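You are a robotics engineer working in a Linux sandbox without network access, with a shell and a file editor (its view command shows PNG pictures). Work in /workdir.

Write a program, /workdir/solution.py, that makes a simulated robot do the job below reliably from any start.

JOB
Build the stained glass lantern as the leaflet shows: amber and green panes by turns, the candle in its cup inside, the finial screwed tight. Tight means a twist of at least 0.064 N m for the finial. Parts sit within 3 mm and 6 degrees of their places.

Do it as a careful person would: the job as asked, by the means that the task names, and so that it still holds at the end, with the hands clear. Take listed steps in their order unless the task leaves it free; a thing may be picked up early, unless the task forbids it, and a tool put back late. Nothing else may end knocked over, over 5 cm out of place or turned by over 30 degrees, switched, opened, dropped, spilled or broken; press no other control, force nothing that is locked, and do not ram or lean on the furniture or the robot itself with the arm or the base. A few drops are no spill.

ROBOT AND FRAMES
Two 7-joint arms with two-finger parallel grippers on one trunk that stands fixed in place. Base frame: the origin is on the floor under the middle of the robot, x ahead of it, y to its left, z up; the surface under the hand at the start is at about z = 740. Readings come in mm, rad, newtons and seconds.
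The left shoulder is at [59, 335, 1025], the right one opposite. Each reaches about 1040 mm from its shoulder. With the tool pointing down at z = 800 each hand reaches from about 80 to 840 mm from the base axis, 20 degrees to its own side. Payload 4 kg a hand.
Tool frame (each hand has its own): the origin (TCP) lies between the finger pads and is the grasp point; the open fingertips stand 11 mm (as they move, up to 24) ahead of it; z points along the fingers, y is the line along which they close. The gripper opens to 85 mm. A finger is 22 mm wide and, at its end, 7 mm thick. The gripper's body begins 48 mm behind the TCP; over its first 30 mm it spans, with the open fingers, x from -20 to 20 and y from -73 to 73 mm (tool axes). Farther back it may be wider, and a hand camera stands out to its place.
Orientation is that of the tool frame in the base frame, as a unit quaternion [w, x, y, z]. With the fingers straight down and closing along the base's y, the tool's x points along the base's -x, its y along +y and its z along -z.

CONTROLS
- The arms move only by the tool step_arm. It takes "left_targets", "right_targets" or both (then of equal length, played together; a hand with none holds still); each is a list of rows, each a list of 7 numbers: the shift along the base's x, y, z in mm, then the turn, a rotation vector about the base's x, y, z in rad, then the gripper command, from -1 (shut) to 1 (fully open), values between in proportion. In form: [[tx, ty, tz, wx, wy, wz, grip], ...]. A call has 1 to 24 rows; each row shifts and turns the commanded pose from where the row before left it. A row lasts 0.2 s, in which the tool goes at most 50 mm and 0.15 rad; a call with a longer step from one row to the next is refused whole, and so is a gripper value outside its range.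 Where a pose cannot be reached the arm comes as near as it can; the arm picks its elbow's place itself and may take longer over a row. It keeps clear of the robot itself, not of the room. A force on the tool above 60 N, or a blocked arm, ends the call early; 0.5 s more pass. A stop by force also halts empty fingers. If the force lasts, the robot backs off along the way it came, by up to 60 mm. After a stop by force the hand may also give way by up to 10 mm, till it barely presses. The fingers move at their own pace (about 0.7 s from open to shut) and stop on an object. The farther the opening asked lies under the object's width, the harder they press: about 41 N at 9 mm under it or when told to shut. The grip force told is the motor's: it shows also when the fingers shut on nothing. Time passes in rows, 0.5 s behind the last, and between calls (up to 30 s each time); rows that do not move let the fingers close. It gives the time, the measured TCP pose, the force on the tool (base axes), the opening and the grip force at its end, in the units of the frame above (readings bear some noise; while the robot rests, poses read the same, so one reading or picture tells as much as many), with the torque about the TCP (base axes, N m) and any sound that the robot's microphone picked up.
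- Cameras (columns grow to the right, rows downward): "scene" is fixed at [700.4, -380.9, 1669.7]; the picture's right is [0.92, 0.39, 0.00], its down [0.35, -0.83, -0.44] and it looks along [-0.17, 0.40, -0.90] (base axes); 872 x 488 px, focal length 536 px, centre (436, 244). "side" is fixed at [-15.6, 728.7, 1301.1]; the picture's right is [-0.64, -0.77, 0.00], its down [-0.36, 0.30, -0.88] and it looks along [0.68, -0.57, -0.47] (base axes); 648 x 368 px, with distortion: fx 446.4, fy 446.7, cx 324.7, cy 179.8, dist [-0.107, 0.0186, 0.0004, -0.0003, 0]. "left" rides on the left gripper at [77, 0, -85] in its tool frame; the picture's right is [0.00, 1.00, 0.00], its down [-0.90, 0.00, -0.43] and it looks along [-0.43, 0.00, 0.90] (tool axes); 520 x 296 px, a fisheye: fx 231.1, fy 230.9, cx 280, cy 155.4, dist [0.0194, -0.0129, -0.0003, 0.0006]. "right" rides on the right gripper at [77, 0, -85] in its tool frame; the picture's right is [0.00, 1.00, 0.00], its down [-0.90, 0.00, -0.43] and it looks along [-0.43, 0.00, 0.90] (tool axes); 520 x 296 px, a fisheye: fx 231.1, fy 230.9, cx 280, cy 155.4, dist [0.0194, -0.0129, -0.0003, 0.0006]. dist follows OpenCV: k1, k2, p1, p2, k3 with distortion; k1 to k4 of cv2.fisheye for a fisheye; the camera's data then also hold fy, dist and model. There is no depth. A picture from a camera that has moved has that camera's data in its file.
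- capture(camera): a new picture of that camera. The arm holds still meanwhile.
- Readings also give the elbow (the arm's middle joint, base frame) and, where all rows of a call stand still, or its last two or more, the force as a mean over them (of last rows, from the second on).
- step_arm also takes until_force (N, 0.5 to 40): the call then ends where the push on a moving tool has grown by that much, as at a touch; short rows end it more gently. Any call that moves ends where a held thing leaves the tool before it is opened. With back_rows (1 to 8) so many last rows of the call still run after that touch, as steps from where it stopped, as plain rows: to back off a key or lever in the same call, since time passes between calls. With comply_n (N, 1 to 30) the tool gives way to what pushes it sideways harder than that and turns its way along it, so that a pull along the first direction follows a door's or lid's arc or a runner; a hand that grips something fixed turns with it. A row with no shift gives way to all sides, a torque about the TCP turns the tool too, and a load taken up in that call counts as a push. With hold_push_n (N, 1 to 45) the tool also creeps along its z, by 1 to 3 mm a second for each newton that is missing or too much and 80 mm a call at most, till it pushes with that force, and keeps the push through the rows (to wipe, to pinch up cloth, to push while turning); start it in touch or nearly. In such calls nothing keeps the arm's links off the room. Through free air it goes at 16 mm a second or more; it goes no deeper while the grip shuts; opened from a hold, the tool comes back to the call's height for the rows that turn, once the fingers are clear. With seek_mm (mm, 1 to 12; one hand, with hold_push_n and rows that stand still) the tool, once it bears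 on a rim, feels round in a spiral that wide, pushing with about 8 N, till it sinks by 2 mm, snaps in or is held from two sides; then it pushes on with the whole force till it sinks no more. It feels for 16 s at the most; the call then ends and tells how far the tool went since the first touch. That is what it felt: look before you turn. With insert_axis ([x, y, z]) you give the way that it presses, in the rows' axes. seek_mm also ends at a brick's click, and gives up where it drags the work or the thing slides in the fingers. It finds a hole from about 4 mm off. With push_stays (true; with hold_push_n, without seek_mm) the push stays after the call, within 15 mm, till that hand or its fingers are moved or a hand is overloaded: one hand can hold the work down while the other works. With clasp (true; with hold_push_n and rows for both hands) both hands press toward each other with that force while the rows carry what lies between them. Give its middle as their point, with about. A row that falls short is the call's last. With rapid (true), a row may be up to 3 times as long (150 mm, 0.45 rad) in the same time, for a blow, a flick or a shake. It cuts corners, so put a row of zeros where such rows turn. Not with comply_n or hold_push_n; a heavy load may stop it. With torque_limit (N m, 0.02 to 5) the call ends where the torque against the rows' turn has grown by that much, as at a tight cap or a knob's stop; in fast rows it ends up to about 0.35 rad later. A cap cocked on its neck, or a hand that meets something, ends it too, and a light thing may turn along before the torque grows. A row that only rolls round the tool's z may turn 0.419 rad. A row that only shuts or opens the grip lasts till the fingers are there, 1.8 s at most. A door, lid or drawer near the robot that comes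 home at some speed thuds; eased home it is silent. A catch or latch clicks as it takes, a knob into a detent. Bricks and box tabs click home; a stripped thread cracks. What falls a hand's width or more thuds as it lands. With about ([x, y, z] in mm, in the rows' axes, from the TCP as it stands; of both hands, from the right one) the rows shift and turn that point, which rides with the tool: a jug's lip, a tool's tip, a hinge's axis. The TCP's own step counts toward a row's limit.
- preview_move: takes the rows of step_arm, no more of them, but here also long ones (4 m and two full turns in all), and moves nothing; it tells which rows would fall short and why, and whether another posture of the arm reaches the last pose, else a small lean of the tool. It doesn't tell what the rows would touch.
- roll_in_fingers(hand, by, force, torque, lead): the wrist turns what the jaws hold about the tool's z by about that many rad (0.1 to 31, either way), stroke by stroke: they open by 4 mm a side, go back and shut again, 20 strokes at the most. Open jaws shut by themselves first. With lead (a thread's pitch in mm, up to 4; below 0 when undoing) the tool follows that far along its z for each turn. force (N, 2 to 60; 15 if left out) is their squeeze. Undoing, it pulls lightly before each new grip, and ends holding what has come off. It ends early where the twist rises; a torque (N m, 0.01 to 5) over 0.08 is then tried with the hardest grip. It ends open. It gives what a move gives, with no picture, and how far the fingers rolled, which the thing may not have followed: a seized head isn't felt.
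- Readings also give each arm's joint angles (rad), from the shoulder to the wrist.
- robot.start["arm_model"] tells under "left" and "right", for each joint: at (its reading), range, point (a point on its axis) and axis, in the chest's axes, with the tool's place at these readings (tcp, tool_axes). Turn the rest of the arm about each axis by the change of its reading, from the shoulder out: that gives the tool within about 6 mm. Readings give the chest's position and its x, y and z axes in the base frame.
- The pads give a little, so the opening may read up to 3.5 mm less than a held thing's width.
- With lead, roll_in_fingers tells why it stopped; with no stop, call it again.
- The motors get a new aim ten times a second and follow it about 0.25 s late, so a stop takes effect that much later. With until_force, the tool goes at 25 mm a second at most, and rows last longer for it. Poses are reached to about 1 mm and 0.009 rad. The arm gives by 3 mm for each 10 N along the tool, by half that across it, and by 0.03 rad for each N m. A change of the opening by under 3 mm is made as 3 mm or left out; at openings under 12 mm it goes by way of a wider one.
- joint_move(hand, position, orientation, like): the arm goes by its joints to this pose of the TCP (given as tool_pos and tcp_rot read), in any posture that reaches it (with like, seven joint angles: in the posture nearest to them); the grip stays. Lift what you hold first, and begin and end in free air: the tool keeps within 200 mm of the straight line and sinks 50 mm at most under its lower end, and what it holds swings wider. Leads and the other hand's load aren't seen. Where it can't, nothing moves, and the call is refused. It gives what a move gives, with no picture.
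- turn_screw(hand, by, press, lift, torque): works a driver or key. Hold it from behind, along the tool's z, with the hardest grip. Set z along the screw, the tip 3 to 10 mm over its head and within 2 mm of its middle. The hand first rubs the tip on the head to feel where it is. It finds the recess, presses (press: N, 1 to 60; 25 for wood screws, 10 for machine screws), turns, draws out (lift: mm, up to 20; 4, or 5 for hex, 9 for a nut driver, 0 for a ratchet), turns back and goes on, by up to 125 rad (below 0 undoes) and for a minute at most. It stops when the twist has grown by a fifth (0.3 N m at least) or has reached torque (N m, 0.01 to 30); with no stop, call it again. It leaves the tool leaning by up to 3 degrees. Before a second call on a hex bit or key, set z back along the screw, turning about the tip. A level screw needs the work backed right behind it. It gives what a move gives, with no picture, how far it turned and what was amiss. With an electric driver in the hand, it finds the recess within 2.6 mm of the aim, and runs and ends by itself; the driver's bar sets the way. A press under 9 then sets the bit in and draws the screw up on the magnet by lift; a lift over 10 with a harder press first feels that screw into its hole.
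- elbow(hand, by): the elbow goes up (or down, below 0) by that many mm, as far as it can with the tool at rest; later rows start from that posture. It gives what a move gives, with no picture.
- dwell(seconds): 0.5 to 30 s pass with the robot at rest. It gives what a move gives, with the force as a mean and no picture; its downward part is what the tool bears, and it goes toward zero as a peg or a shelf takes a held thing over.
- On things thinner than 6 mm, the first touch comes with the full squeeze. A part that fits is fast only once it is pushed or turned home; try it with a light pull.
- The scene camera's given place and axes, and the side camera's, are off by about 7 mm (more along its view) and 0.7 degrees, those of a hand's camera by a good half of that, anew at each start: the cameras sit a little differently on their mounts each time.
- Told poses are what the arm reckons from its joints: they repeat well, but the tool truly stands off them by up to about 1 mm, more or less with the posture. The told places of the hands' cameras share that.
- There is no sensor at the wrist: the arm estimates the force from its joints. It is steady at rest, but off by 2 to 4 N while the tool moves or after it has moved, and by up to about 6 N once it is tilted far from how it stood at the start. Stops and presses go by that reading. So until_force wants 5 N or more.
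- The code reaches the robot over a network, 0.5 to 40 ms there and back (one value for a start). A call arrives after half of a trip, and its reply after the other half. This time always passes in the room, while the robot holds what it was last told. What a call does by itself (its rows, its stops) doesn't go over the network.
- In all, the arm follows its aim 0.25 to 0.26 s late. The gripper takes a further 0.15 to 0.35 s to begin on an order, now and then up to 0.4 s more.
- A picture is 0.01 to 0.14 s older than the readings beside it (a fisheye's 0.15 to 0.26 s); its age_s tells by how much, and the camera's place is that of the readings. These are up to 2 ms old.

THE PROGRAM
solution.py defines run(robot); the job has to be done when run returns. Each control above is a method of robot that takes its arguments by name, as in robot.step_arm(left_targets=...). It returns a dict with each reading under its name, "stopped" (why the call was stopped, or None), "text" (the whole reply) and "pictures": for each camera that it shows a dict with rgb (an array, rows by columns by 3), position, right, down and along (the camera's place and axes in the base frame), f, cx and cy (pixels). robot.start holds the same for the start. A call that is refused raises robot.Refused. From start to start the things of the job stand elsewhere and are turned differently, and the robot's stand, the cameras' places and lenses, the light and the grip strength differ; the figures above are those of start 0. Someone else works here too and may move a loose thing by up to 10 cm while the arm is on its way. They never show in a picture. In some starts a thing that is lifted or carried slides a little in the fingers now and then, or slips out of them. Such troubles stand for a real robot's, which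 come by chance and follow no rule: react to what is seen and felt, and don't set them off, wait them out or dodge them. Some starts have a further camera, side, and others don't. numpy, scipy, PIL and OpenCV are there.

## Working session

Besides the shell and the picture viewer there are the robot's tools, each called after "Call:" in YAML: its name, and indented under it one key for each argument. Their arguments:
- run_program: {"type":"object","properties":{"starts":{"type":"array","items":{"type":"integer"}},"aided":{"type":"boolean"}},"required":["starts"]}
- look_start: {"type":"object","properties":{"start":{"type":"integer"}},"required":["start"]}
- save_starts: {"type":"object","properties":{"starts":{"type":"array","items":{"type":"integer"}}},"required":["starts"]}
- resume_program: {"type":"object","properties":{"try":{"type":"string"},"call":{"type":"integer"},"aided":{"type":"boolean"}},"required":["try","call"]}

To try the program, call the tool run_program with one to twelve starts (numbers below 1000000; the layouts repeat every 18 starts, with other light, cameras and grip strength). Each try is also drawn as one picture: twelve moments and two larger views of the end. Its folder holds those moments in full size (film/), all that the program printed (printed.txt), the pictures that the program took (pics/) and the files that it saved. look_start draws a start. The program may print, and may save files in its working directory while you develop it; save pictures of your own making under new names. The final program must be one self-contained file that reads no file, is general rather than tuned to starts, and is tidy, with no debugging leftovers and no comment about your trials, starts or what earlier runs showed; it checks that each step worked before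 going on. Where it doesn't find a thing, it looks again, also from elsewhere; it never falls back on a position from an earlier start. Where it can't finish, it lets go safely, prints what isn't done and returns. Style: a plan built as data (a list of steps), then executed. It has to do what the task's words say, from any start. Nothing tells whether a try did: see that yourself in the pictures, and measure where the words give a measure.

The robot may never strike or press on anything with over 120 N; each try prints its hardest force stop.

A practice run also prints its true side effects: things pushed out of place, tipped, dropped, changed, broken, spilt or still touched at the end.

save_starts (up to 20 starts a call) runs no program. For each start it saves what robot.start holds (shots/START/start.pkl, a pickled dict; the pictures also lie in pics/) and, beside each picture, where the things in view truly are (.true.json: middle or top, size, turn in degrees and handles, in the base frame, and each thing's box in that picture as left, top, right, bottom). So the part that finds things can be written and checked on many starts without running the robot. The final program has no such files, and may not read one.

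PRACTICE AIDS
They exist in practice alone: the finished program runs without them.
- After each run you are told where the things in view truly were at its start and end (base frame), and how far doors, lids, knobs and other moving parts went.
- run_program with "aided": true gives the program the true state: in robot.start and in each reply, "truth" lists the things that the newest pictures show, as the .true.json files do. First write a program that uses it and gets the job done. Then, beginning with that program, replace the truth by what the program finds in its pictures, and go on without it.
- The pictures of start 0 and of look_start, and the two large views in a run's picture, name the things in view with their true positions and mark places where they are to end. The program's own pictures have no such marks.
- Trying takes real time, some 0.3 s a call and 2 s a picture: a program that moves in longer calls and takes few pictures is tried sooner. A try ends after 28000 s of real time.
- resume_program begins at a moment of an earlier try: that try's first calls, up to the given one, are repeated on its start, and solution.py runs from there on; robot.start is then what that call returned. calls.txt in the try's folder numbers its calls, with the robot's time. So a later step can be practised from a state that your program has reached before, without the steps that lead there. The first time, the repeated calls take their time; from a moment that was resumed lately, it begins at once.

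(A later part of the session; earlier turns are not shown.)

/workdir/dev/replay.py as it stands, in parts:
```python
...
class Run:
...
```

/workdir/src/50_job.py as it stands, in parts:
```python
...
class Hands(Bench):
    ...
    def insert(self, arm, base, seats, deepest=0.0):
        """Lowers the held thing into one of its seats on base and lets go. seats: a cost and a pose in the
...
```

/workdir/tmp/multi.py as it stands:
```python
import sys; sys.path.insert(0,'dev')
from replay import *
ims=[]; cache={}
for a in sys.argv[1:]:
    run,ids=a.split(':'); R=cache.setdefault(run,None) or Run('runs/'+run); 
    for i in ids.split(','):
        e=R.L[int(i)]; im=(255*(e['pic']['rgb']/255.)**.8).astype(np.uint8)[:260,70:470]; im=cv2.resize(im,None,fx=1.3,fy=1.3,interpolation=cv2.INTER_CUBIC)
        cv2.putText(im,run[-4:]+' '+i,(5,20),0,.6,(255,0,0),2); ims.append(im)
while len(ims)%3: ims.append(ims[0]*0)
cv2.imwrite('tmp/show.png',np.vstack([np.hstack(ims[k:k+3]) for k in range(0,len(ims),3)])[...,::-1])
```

Call:
run_program:
  starts: [1049,1050,2000,2001,2002,2003,2004,2005,2006,2007]
  aided: true

```text
start 1049: the program ran to its end; ended at 754 s after 460 calls; force stops 0; side effects: none; picture: runs/032_start1049/film.png
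truly, at the start (base frame, mm): lantern frame middle [411.0, 4.0, 797.0], turned -166.0 degrees; candle cup middle [464.0, 163.0, 752.0], turned 86.0 degrees; lantern candle middle [572.0, -86.0, 761.0], turned -128.0 degrees; amber pane middle [567.0, 163.0, 798.0], turned -129.0 degrees; amber pane middle [604.0, 133.0, 798.0], turned -129.0 degrees; amber pane middle [641.0, 103.0, 798.0], turned -129.0 degrees; green pane middle [579.0, -225.0, 798.0], turned -105.0 degrees; green pane middle [625.0, -237.0, 798.0], turned -105.0 degrees; green pane middle [672.0, -250.0, 798.0], turned -105.0 degrees; lantern roof middle [537.0, 416.0, 778.0], turned -158.0 degrees; finial middle [567.0, -397.0, 752.0], turned -1.0 degrees; pane rack middle [624.0, -237.0, 754.0], turned -105.0 degrees; pane rack middle [603.0, 134.0, 754.0], turned -129.0 degrees
truly, at the end (base frame, mm): lantern frame middle [411.0, 4.0, 797.0], turned -166.0 degrees; candle cup middle [412.0, 4.0, 786.0], turned -159.0 degrees; lantern candle middle [411.0, 5.0, 799.0], turned 179.0 degrees; amber pane middle [452.0, 42.0, 804.0], turned -46.0 degrees; amber pane middle [357.0, 20.0, 804.0], turned 74.0 degrees; amber pane middle [424.0, -50.0, 804.0], turned -167.0 degrees; green pane middle [398.0, 59.0, 804.0], turned 14.0 degrees; green pane middle [371.0, -34.0, 804.0], turned -46.0 degrees; green pane middle [465.0, -11.0, 804.0], turned -106.0 degrees; lantern roof middle [411.0, 4.0, 885.0], turned 75.0 degrees; finial middle [411.0, 4.0, 934.0], turned -100.0 degrees; pane rack middle [623.0, -237.0, 754.0], turned -105.0 degrees
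[50] screw_finial | the finial was not seen where it was expected
The lantern is built.

start 1050: the program ran to its end; ended at 756 s after 482 calls; force stops 0; side effects: none; picture: runs/032_start1050/film.png
truly, at the start (base frame, mm): lantern frame middle [628.0, 48.0, 797.0], turned -71.0 degrees; candle cup middle [445.0, 167.0, 752.0], turned 46.0 degrees; lantern candle middle [431.0, 0.0, 761.0], turned -62.0 degrees; amber pane middle [579.0, 219.0, 798.0], turned -76.0 degrees; amber pane middle [626.0, 231.0, 798.0], turned -76.0 degrees; amber pane middle [672.0, 243.0, 798.0], turned -76.0 degrees; green pane middle [605.0, -201.0, 798.0], turned -96.0 degrees; green pane middle [653.0, -206.0, 798.0], turned -96.0 degrees; green pane middle [701.0, -211.0, 798.0], turned -96.0 degrees; lantern roof middle [625.0, 384.0, 778.0], turned -88.0 degrees; finial middle [383.0, -220.0, 752.0], turned 38.0 degrees; pane rack middle [624.0, 231.0, 754.0], turned -76.0 degrees; pane rack middle [651.0, -206.0, 754.0], turned -96.0 degrees
truly, at the end (base frame, mm): lantern frame middle [553.0, 21.0, 797.0], turned -54.0 degrees; candle cup middle [553.0, 22.0, 786.0], turned -143.0 degrees; lantern candle middle [553.0, 21.0, 799.0], turned 107.0 degrees; amber pane middle [598.0, 55.0, 804.0], turned -54.0 degrees; amber pane middle [502.0, 45.0, 804.0], turned 66.0 degrees; amber pane middle [559.0, -34.0, 804.0], turned 6.0 degrees; green pane middle [547.0, 78.0, 804.0], turned 6.0 degrees; green pane middle [508.0, -11.0, 804.0], turned -54.0 degrees; green pane middle [605.0, -1.0, 804.0], turned 66.0 degrees; lantern roof middle [553.0, 21.0, 885.0], turned 126.0 degrees; finial middle [553.0, 21.0, 934.0], turned 173.0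 degrees; pane rack middle [651.0, -206.0, 754.0], turned -96.0 degrees; pane rack middle [624.0, 231.0, 754.0], turned -76.0 degrees
[26] fit_pane amber 0 | something slipped out of the left hand
The lantern is built.

start 2000: the program ran to its end; ended at 712 s after 445 calls; force stops 0; side effects: none; picture: runs/032_start2000/film.png
truly, at the start (base frame, mm): lantern frame middle [574.0, -26.0, 797.0], turned 105.0 degrees; candle cup middle [411.0, 65.0, 752.0], turned -12.0 degrees; lantern candle middle [402.0, -46.0, 761.0], turned 102.0 degrees; amber pane middle [518.0, 167.0, 798.0], turned -86.0 degrees; amber pane middle [566.0, 171.0, 798.0], turned -86.0 degrees; amber pane middle [614.0, 174.0, 798.0], turned -86.0 degrees; green pane middle [605.0, -213.0, 798.0], turned -98.0 degrees; green pane middle [653.0, -219.0, 798.0], turned -98.0 degrees; green pane middle [701.0, -226.0, 798.0], turned -98.0 degrees; lantern roof middle [620.0, 385.0, 778.0], turned 158.0 degrees; finial middle [639.0, -335.0, 752.0], turned 97.0 degrees; pane rack middle [651.0, -219.0, 754.0], turned -98.0 degrees; pane rack middle [564.0, 171.0, 754.0], turned -86.0 degrees
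truly, at the end (base frame, mm): lantern frame middle [559.0, -20.0, 797.0], turned 104.0 degrees; candle cup middle [560.0, -20.0, 786.0], turned 131.0 degrees; lantern candle middle [559.0, -20.0, 799.0], turned -12.0 degrees; amber pane middle [575.0, 33.0, 804.0], turned -16.0 degrees; amber pane middle [505.0, -33.0, 804.0], turned 104.0 degrees; amber pane middle [599.0, -61.0, 804.0], turned 44.0 degrees; green pane middle [520.0, 20.0, 804.0], turned 44.0 degrees; green pane middle [544.0, -74.0, 804.0], turned -16.0 degrees; green pane middle [614.0, -7.0, 804.0], turned -76.0 degrees; lantern roof middle [560.0, -21.0, 885.0], turned -15.0 degrees; finial middle [560.0, -21.0, 934.0], turned 161.0 degrees; pane rack middle [651.0, -219.0, 754.0], turned -98.0 degrees; pane rack middle [564.0, 171.0, 754.0], turned -86.0 degrees
The lantern is built.

start 2001: the program ran to its end; ended at 759 s after 464 calls; force stops 0; side effects: none; picture: runs/032_start2001/film.png
truly, at the start (base frame, mm): lantern frame middle [669.0, 61.0, 797.0], turned 148.0 degrees; candle cup middle [424.0, 29.0, 752.0], turned -128.0 degrees; lantern candle middle [511.0, -150.0, 761.0], turned 168.0 degrees; amber pane middle [512.0, 246.0, 798.0], turned -63.0 degrees; amber pane middle [555.0, 269.0, 798.0], turned -63.0 degrees; amber pane middle [597.0, 291.0, 798.0], turned -63.0 degrees; green pane middle [644.0, -232.0, 798.0], turned -113.0 degrees; green pane middle [688.0, -251.0, 798.0], turned -113.0 degrees; green pane middle [732.0, -270.0, 798.0], turned -113.0 degrees; lantern roof middle [625.0, 485.0, 778.0], turned -19.0 degrees; finial middle [596.0, -449.0, 752.0], turned 150.0 degrees; pane rack middle [553.0, 268.0, 754.0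], turned -63.0 degrees; pane rack middle [687.0, -251.0, 754.0], turned -113.0 degrees; lantern leaflet middle [909.0, -12.0, 873.0], turned -84.0 degrees
truly, at the end (base frame, mm): lantern frame middle [564.0, -5.0, 797.0], turned 138.0 degrees; candle cup middle [564.0, -6.0, 786.0], turned -14.0 degrees; lantern candle middle [564.0, -6.0, 799.0], turned -67.0 degrees; amber pane middle [602.0, 36.0, 804.0], turned -42.0 degrees; amber pane middle [510.0, 6.0, 804.0], turned 78.0 degrees; amber pane middle [582.0, -58.0, 804.0], turned -162.0 degrees; green pane middle [548.0, 49.0, 804.0], turned 18.0 degrees; green pane middle [527.0, -47.0, 804.0], turned 138.0 degrees; green pane middle [619.0, -17.0, 804.0], turned -102.0 degrees; lantern roof middle [564.0, -5.0, 885.0], turned -162.0 degrees; finial middle [564.0, -5.0, 934.0], turned 114.0 degrees; pane rack middle [553.0, 268.0, 754.0], turned -63.0 degrees; pane rack middle [687.0, -251.0, 754.0], turned -113.0 degrees
The lantern is built.

start 2002: the program ran to its end; ended at 762 s after 476 calls; force stops 0; side effects: none; picture: runs/032_start2002/film.png
truly, at the start (base frame, mm): lantern frame middle [604.0, 61.0, 797.0], turned 105.0 degrees; candle cup middle [420.0, 265.0, 752.0], turned -128.0 degrees; lantern candle middle [416.0, 123.0, 761.0], turned -51.0 degrees; amber pane middle [608.0, 382.0, 798.0], turned -116.0 degrees; amber pane middle [651.0, 361.0, 798.0], turned -116.0 degrees; amber pane middle [694.0, 340.0, 798.0], turned -116.0 degrees; green pane middle [477.0, -117.0, 798.0], turned -77.0 degrees; green pane middle [524.0, -106.0, 798.0], turned -77.0 degrees; green pane middle [570.0, -95.0, 798.0], turned -77.0 degrees; lantern roof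 middle [629.0, 555.0, 778.0], turned -79.0 degrees; finial middle [341.0, -203.0, 752.0], turned 147.0 degrees; pane rack middle [522.0, -106.0, 754.0], turned -77.0 degrees; pane rack middle [650.0, 362.0, 754.0], turned -116.0 degrees
truly, at the end (base frame, mm): lantern frame middle [531.0, 53.0, 797.0], turned 111.0 degrees; candle cup middle [532.0, 53.0, 786.0], turned 26.0 degrees; lantern candle middle [532.0, 53.0, 799.0], turned 111.0 degrees; amber pane middle [584.0, 74.0, 804.0], turned 111.0 degrees; amber pane middle [488.0, 89.0, 804.0], turned 51.0 degrees; amber pane middle [522.0, -2.0, 804.0], turned 171.0 degrees; green pane middle [540.0, 108.0, 804.0], turned 171.0 degrees; green pane middle [479.0, 33.0, 804.0], turned -69.0 degrees; green pane middle [574.0, 18.0, 804.0], turned 51.0 degrees; lantern roof middle [531.0, 53.0, 885.0], turned 112.0 degrees; finial middle [531.0, 53.0, 934.0], turned 146.0 degrees; pane rack middle [650.0, 362.0, 754.0], turned -116.0 degrees; pane rack middle [521.0, -107.0, 754.0], turned -77.0 degrees
[42] fit_pane green 3 | something slipped out of the right hand
The lantern is built.

start 2003: the program ran to its end; ended at 739 s after 453 calls; force stops 0; side effects: none; picture: runs/032_start2003/film.png
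truly, at the start (base frame, mm): lantern frame middle [411.0, 4.0, 797.0], turned -166.0 degrees; candle cup middle [464.0, 163.0, 752.0], turned 86.0 degrees; lantern candle middle [572.0, -86.0, 761.0], turned -128.0 degrees; amber pane middle [567.0, 163.0, 798.0], turned -129.0 degrees; amber pane middle [604.0, 133.0, 798.0], turned -129.0 degrees; amber pane middle [641.0, 103.0, 798.0], turned -129.0 degrees; green pane middle [579.0, -225.0, 798.0], turned -105.0 degrees; green pane middle [625.0, -237.0, 798.0], turned -105.0 degrees; green pane middle [672.0, -250.0, 798.0], turned -105.0 degrees; lantern roof middle [537.0, 416.0, 778.0], turned -158.0 degrees; finial middle [567.0, -397.0, 752.0], turned -1.0 degrees; pane rack middle [603.0, 134.0, 754.0], turned -129.0 degrees; lantern leaflet middle [825.0, -36.0, 873.0], turned -93.0 degrees; pane rack middle [624.0, -237.0, 754.0], turned -105.0 degrees
truly, at the end (base frame, mm): lantern frame middle [411.0, 4.0, 797.0], turned -166.0 degrees; candle cup middle [411.0, 4.0, 786.0], turned -171.0 degrees; lantern candle middle [412.0, 4.0, 799.0], turned 125.0 degrees; amber pane middle [451.0, 43.0, 804.0], turned -47.0 degrees; amber pane middle [358.0, 21.0, 804.0], turned 74.0 degrees; amber pane middle [424.0, -50.0, 804.0], turned -167.0 degrees; green pane middle [399.0, 59.0, 804.0], turned 14.0 degrees; green pane middle [371.0, -34.0, 804.0], turned -46.0 degrees; green pane middle [466.0, -12.0, 804.0], turned 74.0 degrees; lantern roof middle [412.0, 5.0, 885.0], turned 75.0 degrees; finial middle [412.0, 5.0, 934.0], turned -99.0 degrees; pane rack middle [623.0, -237.0, 754.0], turned -105.0 degrees
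[64] screw_finial | the finial was not seen where it was expected
The lantern is built.

start 2004: the program ran to its end; ended at 749 s after 470 calls; force stops 0; side effects: none; picture: runs/032_start2004/film.png
truly, at the start (base frame, mm): lantern frame middle [628.0, 48.0, 797.0], turned -71.0 degrees; candle cup middle [445.0, 167.0, 752.0], turned 46.0 degrees; lantern candle middle [431.0, 0.0, 761.0], turned -62.0 degrees; amber pane middle [579.0, 219.0, 798.0], turned -76.0 degrees; amber pane middle [626.0, 231.0, 798.0], turned -76.0 degrees; amber pane middle [672.0, 243.0, 798.0], turned -76.0 degrees; green pane middle [605.0, -201.0, 798.0], turned -96.0 degrees; green pane middle [653.0, -206.0, 798.0], turned -96.0 degrees; green pane middle [701.0, -211.0, 798.0], turned -96.0 degrees; lantern roof middle [625.0, 384.0, 778.0], turned -88.0 degrees; finial middle [383.0, -220.0, 752.0], turned 38.0 degrees; pane rack middle [624.0, 231.0, 754.0], turned -76.0 degrees; pane rack middle [651.0, -206.0, 754.0], turned -96.0 degrees; lantern leaflet middle [872.0, 38.0, 873.0], turned -86.0 degrees
truly, at the end (base frame, mm): lantern frame middle [554.0, 20.0, 797.0], turned -50.0 degrees; candle cup middle [553.0, 20.0, 786.0], turned -140.0 degrees; lantern candle middle [552.0, 20.0, 799.0], turned 118.0 degrees; amber pane middle [597.0, 56.0, 804.0], turned -50.0 degrees; amber pane middle [501.0, 39.0, 804.0], turned 69.0 degrees; amber pane middle [563.0, -36.0, 804.0], turned 10.0 degrees; green pane middle [544.0, 75.0, 804.0], turned 10.0 degrees; green pane middle [511.0, -16.0, 804.0], turned -50.0 degrees; green pane middle [606.0, 1.0, 804.0], turned 70.0 degrees; lantern roof middle [554.0, 20.0, 885.0], turned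 130.0 degrees; finial middle [554.0, 20.0, 934.0], turned 175.0 degrees; pane rack middle [651.0, -206.0, 754.0], turned -96.0 degrees; pane rack middle [624.0, 231.0, 754.0], turned -76.0 degrees
The lantern is built.

start 2005: the program ran to its end; ended at 758 s after 459 calls; force stops 0; side effects: none; picture: runs/032_start2005/film.png
truly, at the start (base frame, mm): lantern frame middle [692.0, 116.0, 797.0], turned 109.0 degrees; candle cup middle [527.0, 135.0, 752.0], turned -14.0 degrees; lantern candle middle [463.0, 159.0, 761.0], turned -173.0 degrees; amber pane middle [556.0, 345.0, 798.0], turned -69.0 degrees; amber pane middle [601.0, 362.0, 798.0], turned -69.0 degrees; amber pane middle [646.0, 379.0, 798.0], turned -69.0 degrees; green pane middle [495.0, -115.0, 798.0], turned -92.0 degrees; green pane middle [543.0, -117.0, 798.0], turned -92.0 degrees; green pane middle [591.0, -119.0, 798.0], turned -92.0 degrees; lantern roof middle [594.0, 573.0, 778.0], turned 150.0 degrees; finial middle [663.0, -76.0, 752.0], turned -47.0 degrees; pane rack middle [541.0, -117.0, 754.0], turned -92.0 degrees; pane rack middle [599.0, 361.0, 754.0], turned -69.0 degrees
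truly, at the end (base frame, mm): lantern frame middle [551.0, 26.0, 797.0], turned 125.0 degrees; candle cup middle [550.0, 27.0, 786.0], turned 158.0 degrees; lantern candle middle [550.0, 27.0, 799.0], turned -13.0 degrees; amber pane middle [596.0, 59.0, 804.0], turned -55.0 degrees; amber pane middle [500.0, 50.0, 804.0], turned 65.0 degrees; amber pane middle [556.0, -30.0, 804.0], turned 5.0 degrees; green pane middle [546.0, 82.0, 804.0], turned 5.0 degrees; green pane middle [506.0, -6.0, 804.0], turned -55.0 degrees; green pane middle [601.0, 2.0, 804.0], turned -114.0 degrees; lantern roof middle [551.0, 26.0, 885.0], turned 6.0 degrees; finial middle [551.0, 26.0, 934.0], turned -115.0 degrees; pane rack middle [599.0, 361.0, 754.0], turned -69.0 degrees; pane rack middle [541.0, -117.0, 754.0], turned -92.0 degrees
[19] fetch_frame | something slipped out of the left hand
The lantern is built.

start 2006: the program ran to its end; ended at 768 s after 487 calls; force stops 0; side effects: none; picture: runs/032_start2006/film.png
truly, at the start (base frame, mm): lantern frame middle [681.0, 66.0, 797.0], turned 48.0 degrees; candle cup middle [508.0, 175.0, 752.0], turned 123.0 degrees; lantern candle middle [418.0, 62.0, 761.0], turned -80.0 degrees; amber pane middle [657.0, 287.0, 798.0], turned -85.0 degrees; amber pane middle [705.0, 291.0, 798.0], turned -85.0 degrees; amber pane middle [753.0, 295.0, 798.0], turned -85.0 degrees; green pane middle [522.0, -156.0, 798.0], turned -79.0 degrees; green pane middle [569.0, -146.0, 798.0], turned -79.0 degrees; green pane middle [616.0, -137.0, 798.0], turned -79.0 degrees; lantern roof middle [480.0, 515.0, 778.0], turned -176.0 degrees; finial middle [538.0, -284.0, 752.0], turned -61.0 degrees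; pane rack middle [704.0, 291.0, 754.0], turned -85.0 degrees; pane rack middle [567.0, -147.0, 754.0], turned -79.0 degrees
truly, at the end (base frame, mm): lantern frame middle [559.0, 8.0, 797.0], turned 59.0 degrees; candle cup middle [558.0, 8.0, 786.0], turned -84.0 degrees; lantern candle middle [558.0, 8.0, 799.0], turned 79.0 degrees; amber pane middle [608.0, 36.0, 804.0], turned 119.0 degrees; amber pane middle [510.0, 37.0, 804.0], turned -122.0 degrees; amber pane middle [557.0, -47.0, 804.0], turned -1.0 degrees; green pane middle [560.0, 65.0, 804.0], turned 179.0 degrees; green pane middle [510.0, -19.0, 804.0], turned -62.0 degrees; green pane middle [606.0, -21.0, 804.0], turned 59.0 degrees; lantern roof middle [559.0, 9.0, 885.0], turned 58.0 degrees; finial middle [559.0, 9.0, 934.0], turned -165.0 degrees; pane rack middle [567.0, -147.0, 754.0], turned -78.0 degrees; pane rack middle [704.0, 291.0, 754.0], turned -85.0 degrees
[19] fetch_frame | something slipped out of the left hand
The lantern is built.

start 2007: the program ran to its end; ended at 764 s after 495 calls; force stops 0; side effects: none; picture: runs/032_start2007/film.png
truly, at the start (base frame, mm): lantern frame middle [631.0, 52.0, 797.0], turned -115.0 degrees; candle cup middle [398.0, 152.0, 752.0], turned 140.0 degrees; lantern candle middle [436.0, -34.0, 761.0], turned 116.0 degrees; amber pane middle [600.0, 324.0, 798.0], turned -95.0 degrees; amber pane middle [648.0, 319.0, 798.0], turned -95.0 degrees; amber pane middle [696.0, 315.0, 798.0], turned -95.0 degrees; green pane middle [612.0, -187.0, 798.0], turned -117.0 degrees; green pane middle [655.0, -209.0, 798.0], turned -117.0 degrees; green pane middle [698.0, -231.0, 798.0], turned -117.0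 degrees; lantern roof middle [610.0, 511.0, 778.0], turned 154.0 degrees; finial middle [630.0, -354.0, 752.0], turned -10.0 degrees; pane rack middle [653.0, -208.0, 754.0], turned -117.0 degrees; pane rack middle [646.0, 319.0, 754.0], turned -95.0 degrees
truly, at the end (base frame, mm): lantern frame middle [560.0, 1.0, 797.0], turned -117.0 degrees; candle cup middle [559.0, 1.0, 786.0], turned -113.0 degrees; lantern candle middle [559.0, 2.0, 799.0], turned -150.0 degrees; amber pane middle [557.0, 57.0, 804.0], turned -178.0 degrees; amber pane middle [512.0, -30.0, 804.0], turned -57.0 degrees; amber pane middle [610.0, -25.0, 804.0], turned 63.0 degrees; green pane middle [510.0, 26.0, 804.0], turned 63.0 degrees; green pane middle [563.0, -55.0, 804.0], turned -177.0 degrees; green pane middle [607.0, 31.0, 804.0], turned 122.0 degrees; lantern roof middle [560.0, 1.0, 885.0], turned 4.0 degrees; finial middle [560.0, 1.0, 934.0], turned 85.0 degrees; pane rack middle [653.0, -208.0, 754.0], turned -117.0 degrees; pane rack middle [646.0, 319.0, 754.0], turned -95.0 degrees
[58] screw_finial | the finial was not seen where it was expected
The lantern is built.
```

```bash
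cd /workdir && for r in 1008 1010 1012 1014 1020 1022; do echo "== $r"; cut -c1-150 runs/031_start$r/printed.txt | uniq -c -f1 | head -40; done
```

```text
== 1008
      1 [9] fetch_frame | something slipped out of the left hand
      1 [15] fit_pane amber 0 | DROP
      1 [22] fit_pane amber 0 | something slipped out of the left hand
      1 [32] fit_pane amber 2 | DROP
      3 [46] fit_pane amber 2 | the amber pane is not found
      1 [77] fit_pane amber 2 | the amber pane was not seen where it was expected
      1 FAILED ('amber', 2)
      1 [79] fit_pane amber 4 | DROP
      1 [92] fit_pane green 1 | DROP
      4 [98] fit_pane green 1 | the fingers met something at the green pane
      1 FAILED ('green', 1)
      1 [106] fit_pane green 3 | DROP
      1 [113] fit_pane green 5 | DROP
      1 The lantern is built.
== 1010
      1 [9] fetch_frame | the frame was not seen where it was expected
      1 [14] fit_pane amber 0 | DROP
      1 [21] fit_pane amber 2 | DROP
      1 [28] fit_pane amber 4 | DROP
      1 [45] fit_pane green 1 | DROP
      1 [52] fit_pane green 3 | DROP
      1 [64] recover | the green pane is not found
      1 [69] fit_pane green 3 | the green pane was not seen where it was expected
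      1 [86] fit_pane green 5 | DROP
      1 The lantern is built.
== 1012
      1 [12] fit_pane amber 0 | DROP
      1 [25] fit_pane amber 2 | DROP
      1 [32] fit_pane amber 2 | something slipped out of the left hand
      1 [45] fit_pane amber 4 | DROP
      1 [57] recover | the amber pane is not found
      1 [62] fit_pane amber 4 | the amber pane was not seen where it was expected
      3 [74] fit_pane amber 4 | the amber pane is not found
      1 FAILED ('amber', 4)
      1 [100] fit_pane green 1 | DROP
      1 [113] fit_pane green 3 | DROP
      1 [124] fit_pane green 3 | something slipped out of the left hand
      3 [128] fit_pane green 3 | no hand can get at the green pane
      1 FAILED ('green', 3)
      1 [130] fit_pane green 5 | DROP
      1 [142] recover | the green pane is not found
      1 [147] fit_pane green 5 | the green pane was not seen where it was expected
      1 The lantern is built.
== 1014
      1 [12] fit_pane amber 0 | DROP
      4 [16] fit_pane amber 0 | no hand can get at the amber pane
      1 FAILED ('amber', 0)
      1 [18] fit_pane amber 2 | DROP
      1 [25] fit_pane amber 4 | DROP
      1 [32] fit_pane green 1 | DROP
      1 [43] fit_pane green 1 | something slipped out of the left hand
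      3 [49] fit_pane green 1 | the fingers met something at the green pane
      1 FAILED ('green', 1)
      1 [55] fit_pane green 3 | DROP
      2 [59] fit_pane green 3 | the green pane was not seen where it was expected
      2 [63] fit_pane green 3 | the fingers met something at the green pane
      1 FAILED ('green', 3)
      5 [65] fit_pane green 5 | the fingers met something at the green pane
      1 FAILED ('green', 5)
      1 The lantern is built.
== 1020
      1 [12] fit_pane amber 0 | DROP
      1 [19] fit_pane amber 2 | DROP
      1 [26] fit_pane amber 4 | DROP
      1 [43] fit_pane green 1 | DROP
      1 [49] fit_pane green 1 | the fingers missed the green pane
      3 [51] fit_pane green 1 | the fingers met something at the green pane
      1 FAILED ('green', 1)
      1 [57] fit_pane green 3 | DROP
      2 [64] fit_pane green 5 | something slipped out of the right hand
      1 The lantern is built.
== 1022
      1 [16] fit_pane amber 0 | DROP
      1 [23] fit_pane amber 2 | DROP
      1 [37] fit_pane amber 4 | DROP
      2 [54] fit_pane amber 4 | the amber pane is not found
      2 [68] fit_pane amber 4 | the fingers met something at the amber pane
      1 FAILED ('amber', 4)
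      1 [71] fit_pane green 1 | DROP
      2 [77] fit_pane green 1 | the fingers missed the green pane
      1 [81] fit_pane green 1 | the fingers met something at the green pane
      1 [81] fit_pane green 1 | no hand can get at the green pane
      1 FAILED ('green', 1)
      1 [83] fit_pane green 3 | DROP
      1 [90] fit_pane green 5 | DROP
      1 [96] fit_pane green 5 | the green pane was not seen where it was expected
      1 The lantern is built.
```

```bash
cd /workdir && python tmp/multi.py 031_start1012:127 031_start1014:15 031_start1022:74 031_start1020:46,50 031_start1008:36 031_start1012:48 031_start1014:58 031_start1022:40
```

```text
(no output)
```

View /workdir/tmp/show.png

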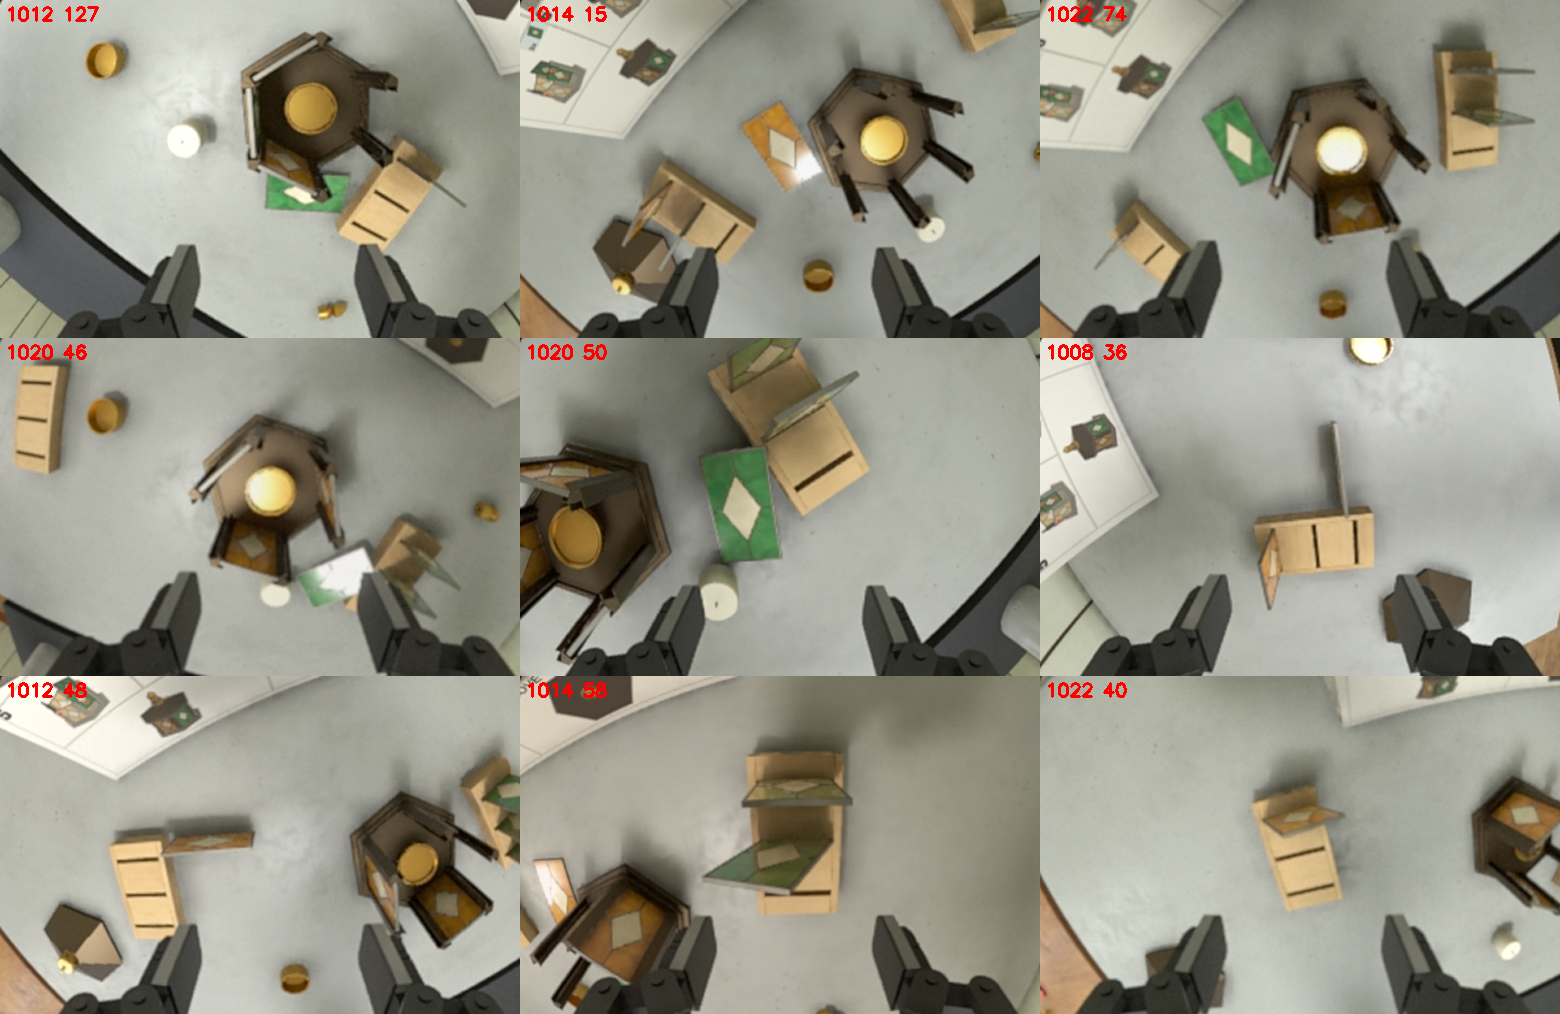

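```bash
cd /workdir && sed -n '/^\[32\]/,/^\[47\]/p' runs/031_start1008/notes.txt | cut -c1-220 | head -60; python - <<'E'
import sys; sys.path.insert(0,'dev')
from replay import *
R=Run('runs/031_start1008')
for t in R.L[36]['truth']: print({k:(np.round(v,1).tolist() if isinstance(v,(list,np.ndarray)) and k!='handles' else v) for k,v in t.items()})
E
```

```text
[32] t=259 call=209 left grasp<take<take<pick w=55.9 [638.1, 267.1, 849.1]
   fit amber in_slot OK [0.87, 0.86, 0.87] moved [0.1, 0.1, -0.0] err [0.8, 0.7, -0.0] tilt 2/2.2
   >> step_arm 263.1 let_fall<insert<fit_pane ['heard: thud']
SETBACK DROP
== recover t 264.2
[33] t=268 call=218 left views_of<find<track_down<recover w=68.0 [528.6, 66.9, 1010.5]
   fit frame on_table OK [0.97] moved [1.7, -1.7, -0.0] err [0.4, -0.6, 0.5] tilt 0/0.0
   fit amber in_seat FAIL [0.14, 0.16, 0.14] moved [0.0, 0.0, 0.0] err [-89.8, -34.3, 0.0] tilt 180/0.0
   fit amber in_slot OK [0.44, 0.46, 0.24] moved [-0.0, 0.0, 0.0] err [-43.5, 12.2, -0.1] tilt 2/4.3
== fit_pane amber 2 t 268.8
[34] t=276 call=224 left grasp<take<take<pick w=72.0 [641.9, 267.4, 904.4]
   fit rack on_table OK [0.99] moved [-0.8, 1.8, -0.0] err [0.4, 0.4, -0.0] tilt 0/0.0
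   fit amber in_slot FAIL [0.08, 0.12, 0.15] moved [0.0, 0.0, 0.0] err [-44.3, 13.9, -0.1] tilt 2/4.3
[35] t=277 call=226 left views_of<find<track_down<locate w=72.0 [641.9, 267.4, 904.4]
   fit amber in_slot FAIL [0.04, 0.04, 0.07] moved [0.0, 0.0, 0.0] err [-44.3, 13.9, -0.1] tilt 2/4.3
[36] t=286 call=230 left look_from<views_of<find<track_down w=72.0 [606.6, 186.3, 999.3]
   fit amber in_slot FAIL [0.11, 0.19, 0.21] moved [0.0, 0.0, 0.0] err [-44.3, 13.9, -0.1] tilt 2/4.3
[37] t=290 call=233 left look_from<views_of<find<track_down w=72.0 [674.8, 264.9, 1000.7]
   fit amber in_slot FAIL [0.08, 0.14, 0.16] moved [0.0, 0.0, 0.0] err [-44.3, 13.9, -0.1] tilt 2/4.3
[38] t=294 call=236 left look_from<views_of<find<track_down w=72.0 [625.1, 354.4, 999.0]
   fit amber in_slot FAIL [0.09, 0.14, 0.15] moved [0.0, 0.0, 0.0] err [-44.3, 13.9, -0.1] tilt 2/4.3
   fit amber on_table FAIL [0.57] moved [0.0, 0.0, 0.0] err [-44.3, 13.9, -8.0] tilt 2/0.0
   fit amber anyhow FAIL [0.1, 0.23, 0.21, 0.26] moved [0.0, 0.0, 0.0] err [-44.3, 13.9, -8.0] tilt 2/0.0
[39] t=305 call=240 right look_from<find<track_down<locate w=64.0 [560.1, -100.2, 1040.4]
   fit amber in_slot FAIL [0.09, 0.14, 0.15] moved [0.0, 0.0, 0.0] err [-44.3, 13.9, -0.1] tilt 2/4.3
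   fit amber on_table FAIL [0.11, 0.0, 0.0, 0.25, 0.46, 0.29, 0.11, 0.16, 0.53, 0.0, 0.33, 0.27, 0.3, 0.24, 0.38] moved [0.0, 0.0, 0.0] err [-44.3, 13.9, -8.0] tilt 2/0.0
   fit amber anyhow FAIL [0.1, 0.32, 0.36, 0.31] moved [0.0, 0.0, 0.0] err [-44.3, 13.9, -8.0] tilt 2/0.0
   elbow right 310.0 [304.2, -279.1, 1364.1]
[40] t=315 call=246 right look_from<find<track_down<locate w=64.0 [560.1, -330.9, 1039.7]
   fit amber in_slot FAIL [0.09, 0.14, 0.15] moved [0.0, 0.0, 0.0] err [-44.3, 13.9, -0.1] tilt 2/4.3
   fit amber on_table FAIL [0.11, 0.0, 0.0, 0.25, 0.46, 0.29, 0.11, 0.16, 0.53, 0.0, 0.33, 0.27, 0.3, 0.24, 0.38] moved [0.0, 0.0, 0.0] err [-44.3, 13.9, -8.0] tilt 2/0.0
   fit amber anyhow FAIL [0.1, 0.28, 0.44, 0.44] moved [0.0, 0.0, 0.0] err [-44.3, 13.9, -8.0] tilt 2/0.0
[41] t=324 call=251 right look_from<find<track_down<locate w=64.0 [419.3, -329.6, 960.9]
   fit amber in_slot FAIL [0.09, 0.14, 0.15] moved [0.0, 0.0, 0.0] err [-44.3, 13.9, -0.1] tilt 2/4.3
   fit amber on_table FAIL [0.11, 0.0, 0.0, 0.25, 0.46, 0.27, 0.11, 0.16, 0.42, 0.53, 0.65, 0.54, 0.0, 0.57, 0.49] moved [0.0, 0.0, 0.0] err [-44.3, 13.9, -8.0] tilt 2/0.0
   fit amber anyhow FAIL [0.1, 0.3, 0.3, 0.41] moved [0.0, 0.0, 0.0] err [-44.3, 13.9, -8.0] tilt 2/0.0
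[42] t=336 call=257 right look_from<find<track_down<locate w=64.0 [519.5, -199.6, 940.8]
   fit amber in_slot FAIL [0.09, 0.14, 0.15] moved [0.0, 0.0, 0.0] err [-44.3, 13.9, -0.1] tilt 2/4.3
   fit amber on_table FAIL [0.11, 0.0, 0.0, 0.25, 0.46, 0.11, 0.16, 0.0, 0.0, 0.57, 0.53, 0.5, 0.38, 0.42, 0.51] moved [0.0, 0.0, 0.0] err [-44.3, 13.9, -8.0] tilt 2/0.0
   fit amber anyhow FAIL [0.1, 0.37, 0.29, 0.41] moved [0.0, 0.0, 0.0] err [-44.3, 13.9, -8.0] tilt 2/0.0
[43] t=347 call=261 left look_from<find<track_down<locate w=72.0 [559.8, 120.1, 1039.7]
   fit amber in_slot FAIL [0.09, 0.14, 0.15] moved [0.0, 0.0, 0.0] err [-44.3, 13.9, -0.1] tilt 2/4.3
   fit amber on_table FAIL [0.0, 0.0, 0.16, 0.31, 0.0, 0.45, 0.46, 0.46, 0.17, 0.12, 0.46, 0.36, 0.47, 0.43, 0.43] moved [0.0, 0.0, 0.0] err [-44.3, 13.9, -8.0] tilt 2/0.0
   fit amber anyhow FAIL [0.08, 0.29, 0.31, 0.35] moved [0.0, 0.0, 0.0] err [-44.3, 13.9, -8.0] tilt 2/0.0
[44] t=358 call=264 left look_from<find<track_down<locate w=72.0 [580.0, 450.3, 1039.6]
   fit amber in_slot FAIL [0.09, 0.14, 0.15] moved [0.0, 0.0, 0.0] err [-44.3, 13.9, -0.1] tilt 2/4.3
   fit amber on_table FAIL [0.38, 0.11, 0.13, 0.57, 0.11, 0.25, 0.37, 0.21, 0.3, 0.46, 0.36, 0.47, 0.43, 0.35, 0.43] moved [0.0, 0.0, 0.0] err [-44.3, 13.9, -8.0] tilt 2/0.0
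   fit amber anyhow FAIL [0.1, 0.2, 0.27, 0.33] moved [0.0, 0.0, 0.0] err [-44.3, 13.9, -8.0] tilt 2/0.0
[45] t=369 call=267 left look_from<find<track_down<locate w=72.0 [419.2, 399.2, 960.6]
   fit amber in_slot FAIL [0.09, 0.14, 0.15] moved [0.0, 0.0, 0.0] err [-44.3, 13.9, -0.1] tilt 2/4.3
   fit amber on_table FAIL [0.38, 0.11, 0.13, 0.58, 0.11, 0.25, 0.37, 0.21, 0.3, 0.46, 0.36, 0.59, 0.47, 0.43, 0.42] moved [0.0, 0.0, 0.0] err [-44.3, 13.9, -8.0] tilt 2/0.0
   fit amber anyhow FAIL [0.13, 0.31, 0.22, 0.28] moved [0.0, 0.0, 0.0] err [-44.3, 13.9, -8.0] tilt 2/0.0
[46] t=382 call=270 left look_from<find<track_down<locate w=72.0 [520.5, 249.4, 940.5]
   fit amber in_slot FAIL [0.09, 0.14, 0.15] moved [0.0, 0.0, 0.0] err [-44.3, 13.9, -0.1] tilt 2/4.3
   fit amber on_table FAIL [0.36, 0.11, 0.12, 0.56, 0.11, 0.25, 0.37, 0.21, 0.46, 0.51, 0.36, 0.47, 0.43, 0.42] moved [0.0, 0.0, 0.0] err [-44.3, 13.9, -8.0] tilt 2/0.0
   fit amber anyhow FAIL [0.12, 0.24, 0.22, 0.25] moved [0.0, 0.0, 0.0] err [-44.3, 13.9, -8.0] tilt 2/0.0
SETBACK the amber pane is not found
== recover t 382.1
== fit_pane amber 2 t 391.4
[47] t=400 call=278 left grasp<take<take<pick w=72.0 [642.4, 268.9, 905.3]
{'name': 'lantern frame', 'centre': [530.0, -43.0, 797.0], 'size': [166.0, 144.0, 115.0], 'yaw': 81.0, 'tilt': 0, 'foot_top_z': [740.0, 855.0]}
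{'name': 'candle cup', 'centre': [494.0, 74.0, 752.0], 'size': [45.0, 45.0, 24.0], 'yaw': -109.0, 'tilt': 0, 'foot_top_z': [740.0, 764.0]}
{'name': 'lantern candle', 'centre': [682.0, -71.0, 761.0], 'size': [38.0, 38.0, 42.0], 'yaw': -141.0, 'tilt': 0, 'foot_top_z': [740.0, 782.0]}
{'name': 'amber pane', 'centre': [565.0, 0.0, 804.0], 'size': [56.0, 4.0, 100.0], 'yaw': -39.0, 'tilt': 180, 'foot_top_z': [754.0, 854.0]}
{'name': 'amber pane', 'centre': [575.0, 188.0, 768.0], 'size': [56.0, 4.0, 100.0], 'yaw': -133.0, 'tilt': 90, 'foot_top_z': [740.0, 796.0]}
{'name': 'amber pane', 'centre': [682.0, 255.0, 798.0], 'size': [56.0, 4.0, 100.0], 'yaw': -106.0, 'tilt': 2, 'foot_top_z': [748.0, 848.0]}
{'name': 'green pane', 'centre': [563.0, -201.0, 798.0], 'size': [56.0, 4.0, 100.0], 'yaw': -117.0, 'tilt': 2, 'foot_top_z': [748.0, 848.0]}
{'name': 'green pane', 'centre': [606.0, -224.0, 798.0], 'size': [56.0, 4.0, 100.0], 'yaw': -117.0, 'tilt': 2, 'foot_top_z': [748.0, 848.0]}
{'name': 'green pane', 'centre': [648.0, -246.0, 798.0], 'size': [56.0, 4.0, 100.0], 'yaw': -117.0, 'tilt': 2, 'foot_top_z': [748.0, 848.0]}
{'name': 'lantern roof', 'centre': [519.0, 448.0, 778.0], 'size': [164.0, 142.0, 76.0], 'yaw': 81.0, 'tilt': 0, 'foot_top_z': [740.0, 816.0]}
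{'name': 'finial', 'centre': [725.0, -253.0, 752.0], 'size': [25.0, 25.0, 46.0], 'yaw': 68.0, 'tilt': 89, 'foot_top_z': [739.0, 765.0]}
{'name': 'pane rack', 'centre': [634.0, 269.0, 754.0], 'size': [72.0, 140.0, 28.0], 'yaw': -106.0, 'tilt': 0, 'foot_top_z': [740.0, 768.0]}
{'name': 'pane rack', 'centre': [604.0, -223.0, 754.0], 'size': [72.0, 140.0, 28.0], 'yaw': -117.0, 'tilt': 0, 'foot_top_z': [740.0, 768.0]}
{'name': 'lantern leaflet', 'centre': [901.0, -72.0, 873.0], 'size': [420.0, 193.0, 265.0], 'yaw': -89.0, 'tilt': 0, 'foot_top_z': [740.0, 1005.0]}
```

```bash
cd /workdir && python tmp/multi.py 031_start1008:33,34,35,36 031_start1012:46,47,48,49 030_start1003:30
```

```text
(no output)
```

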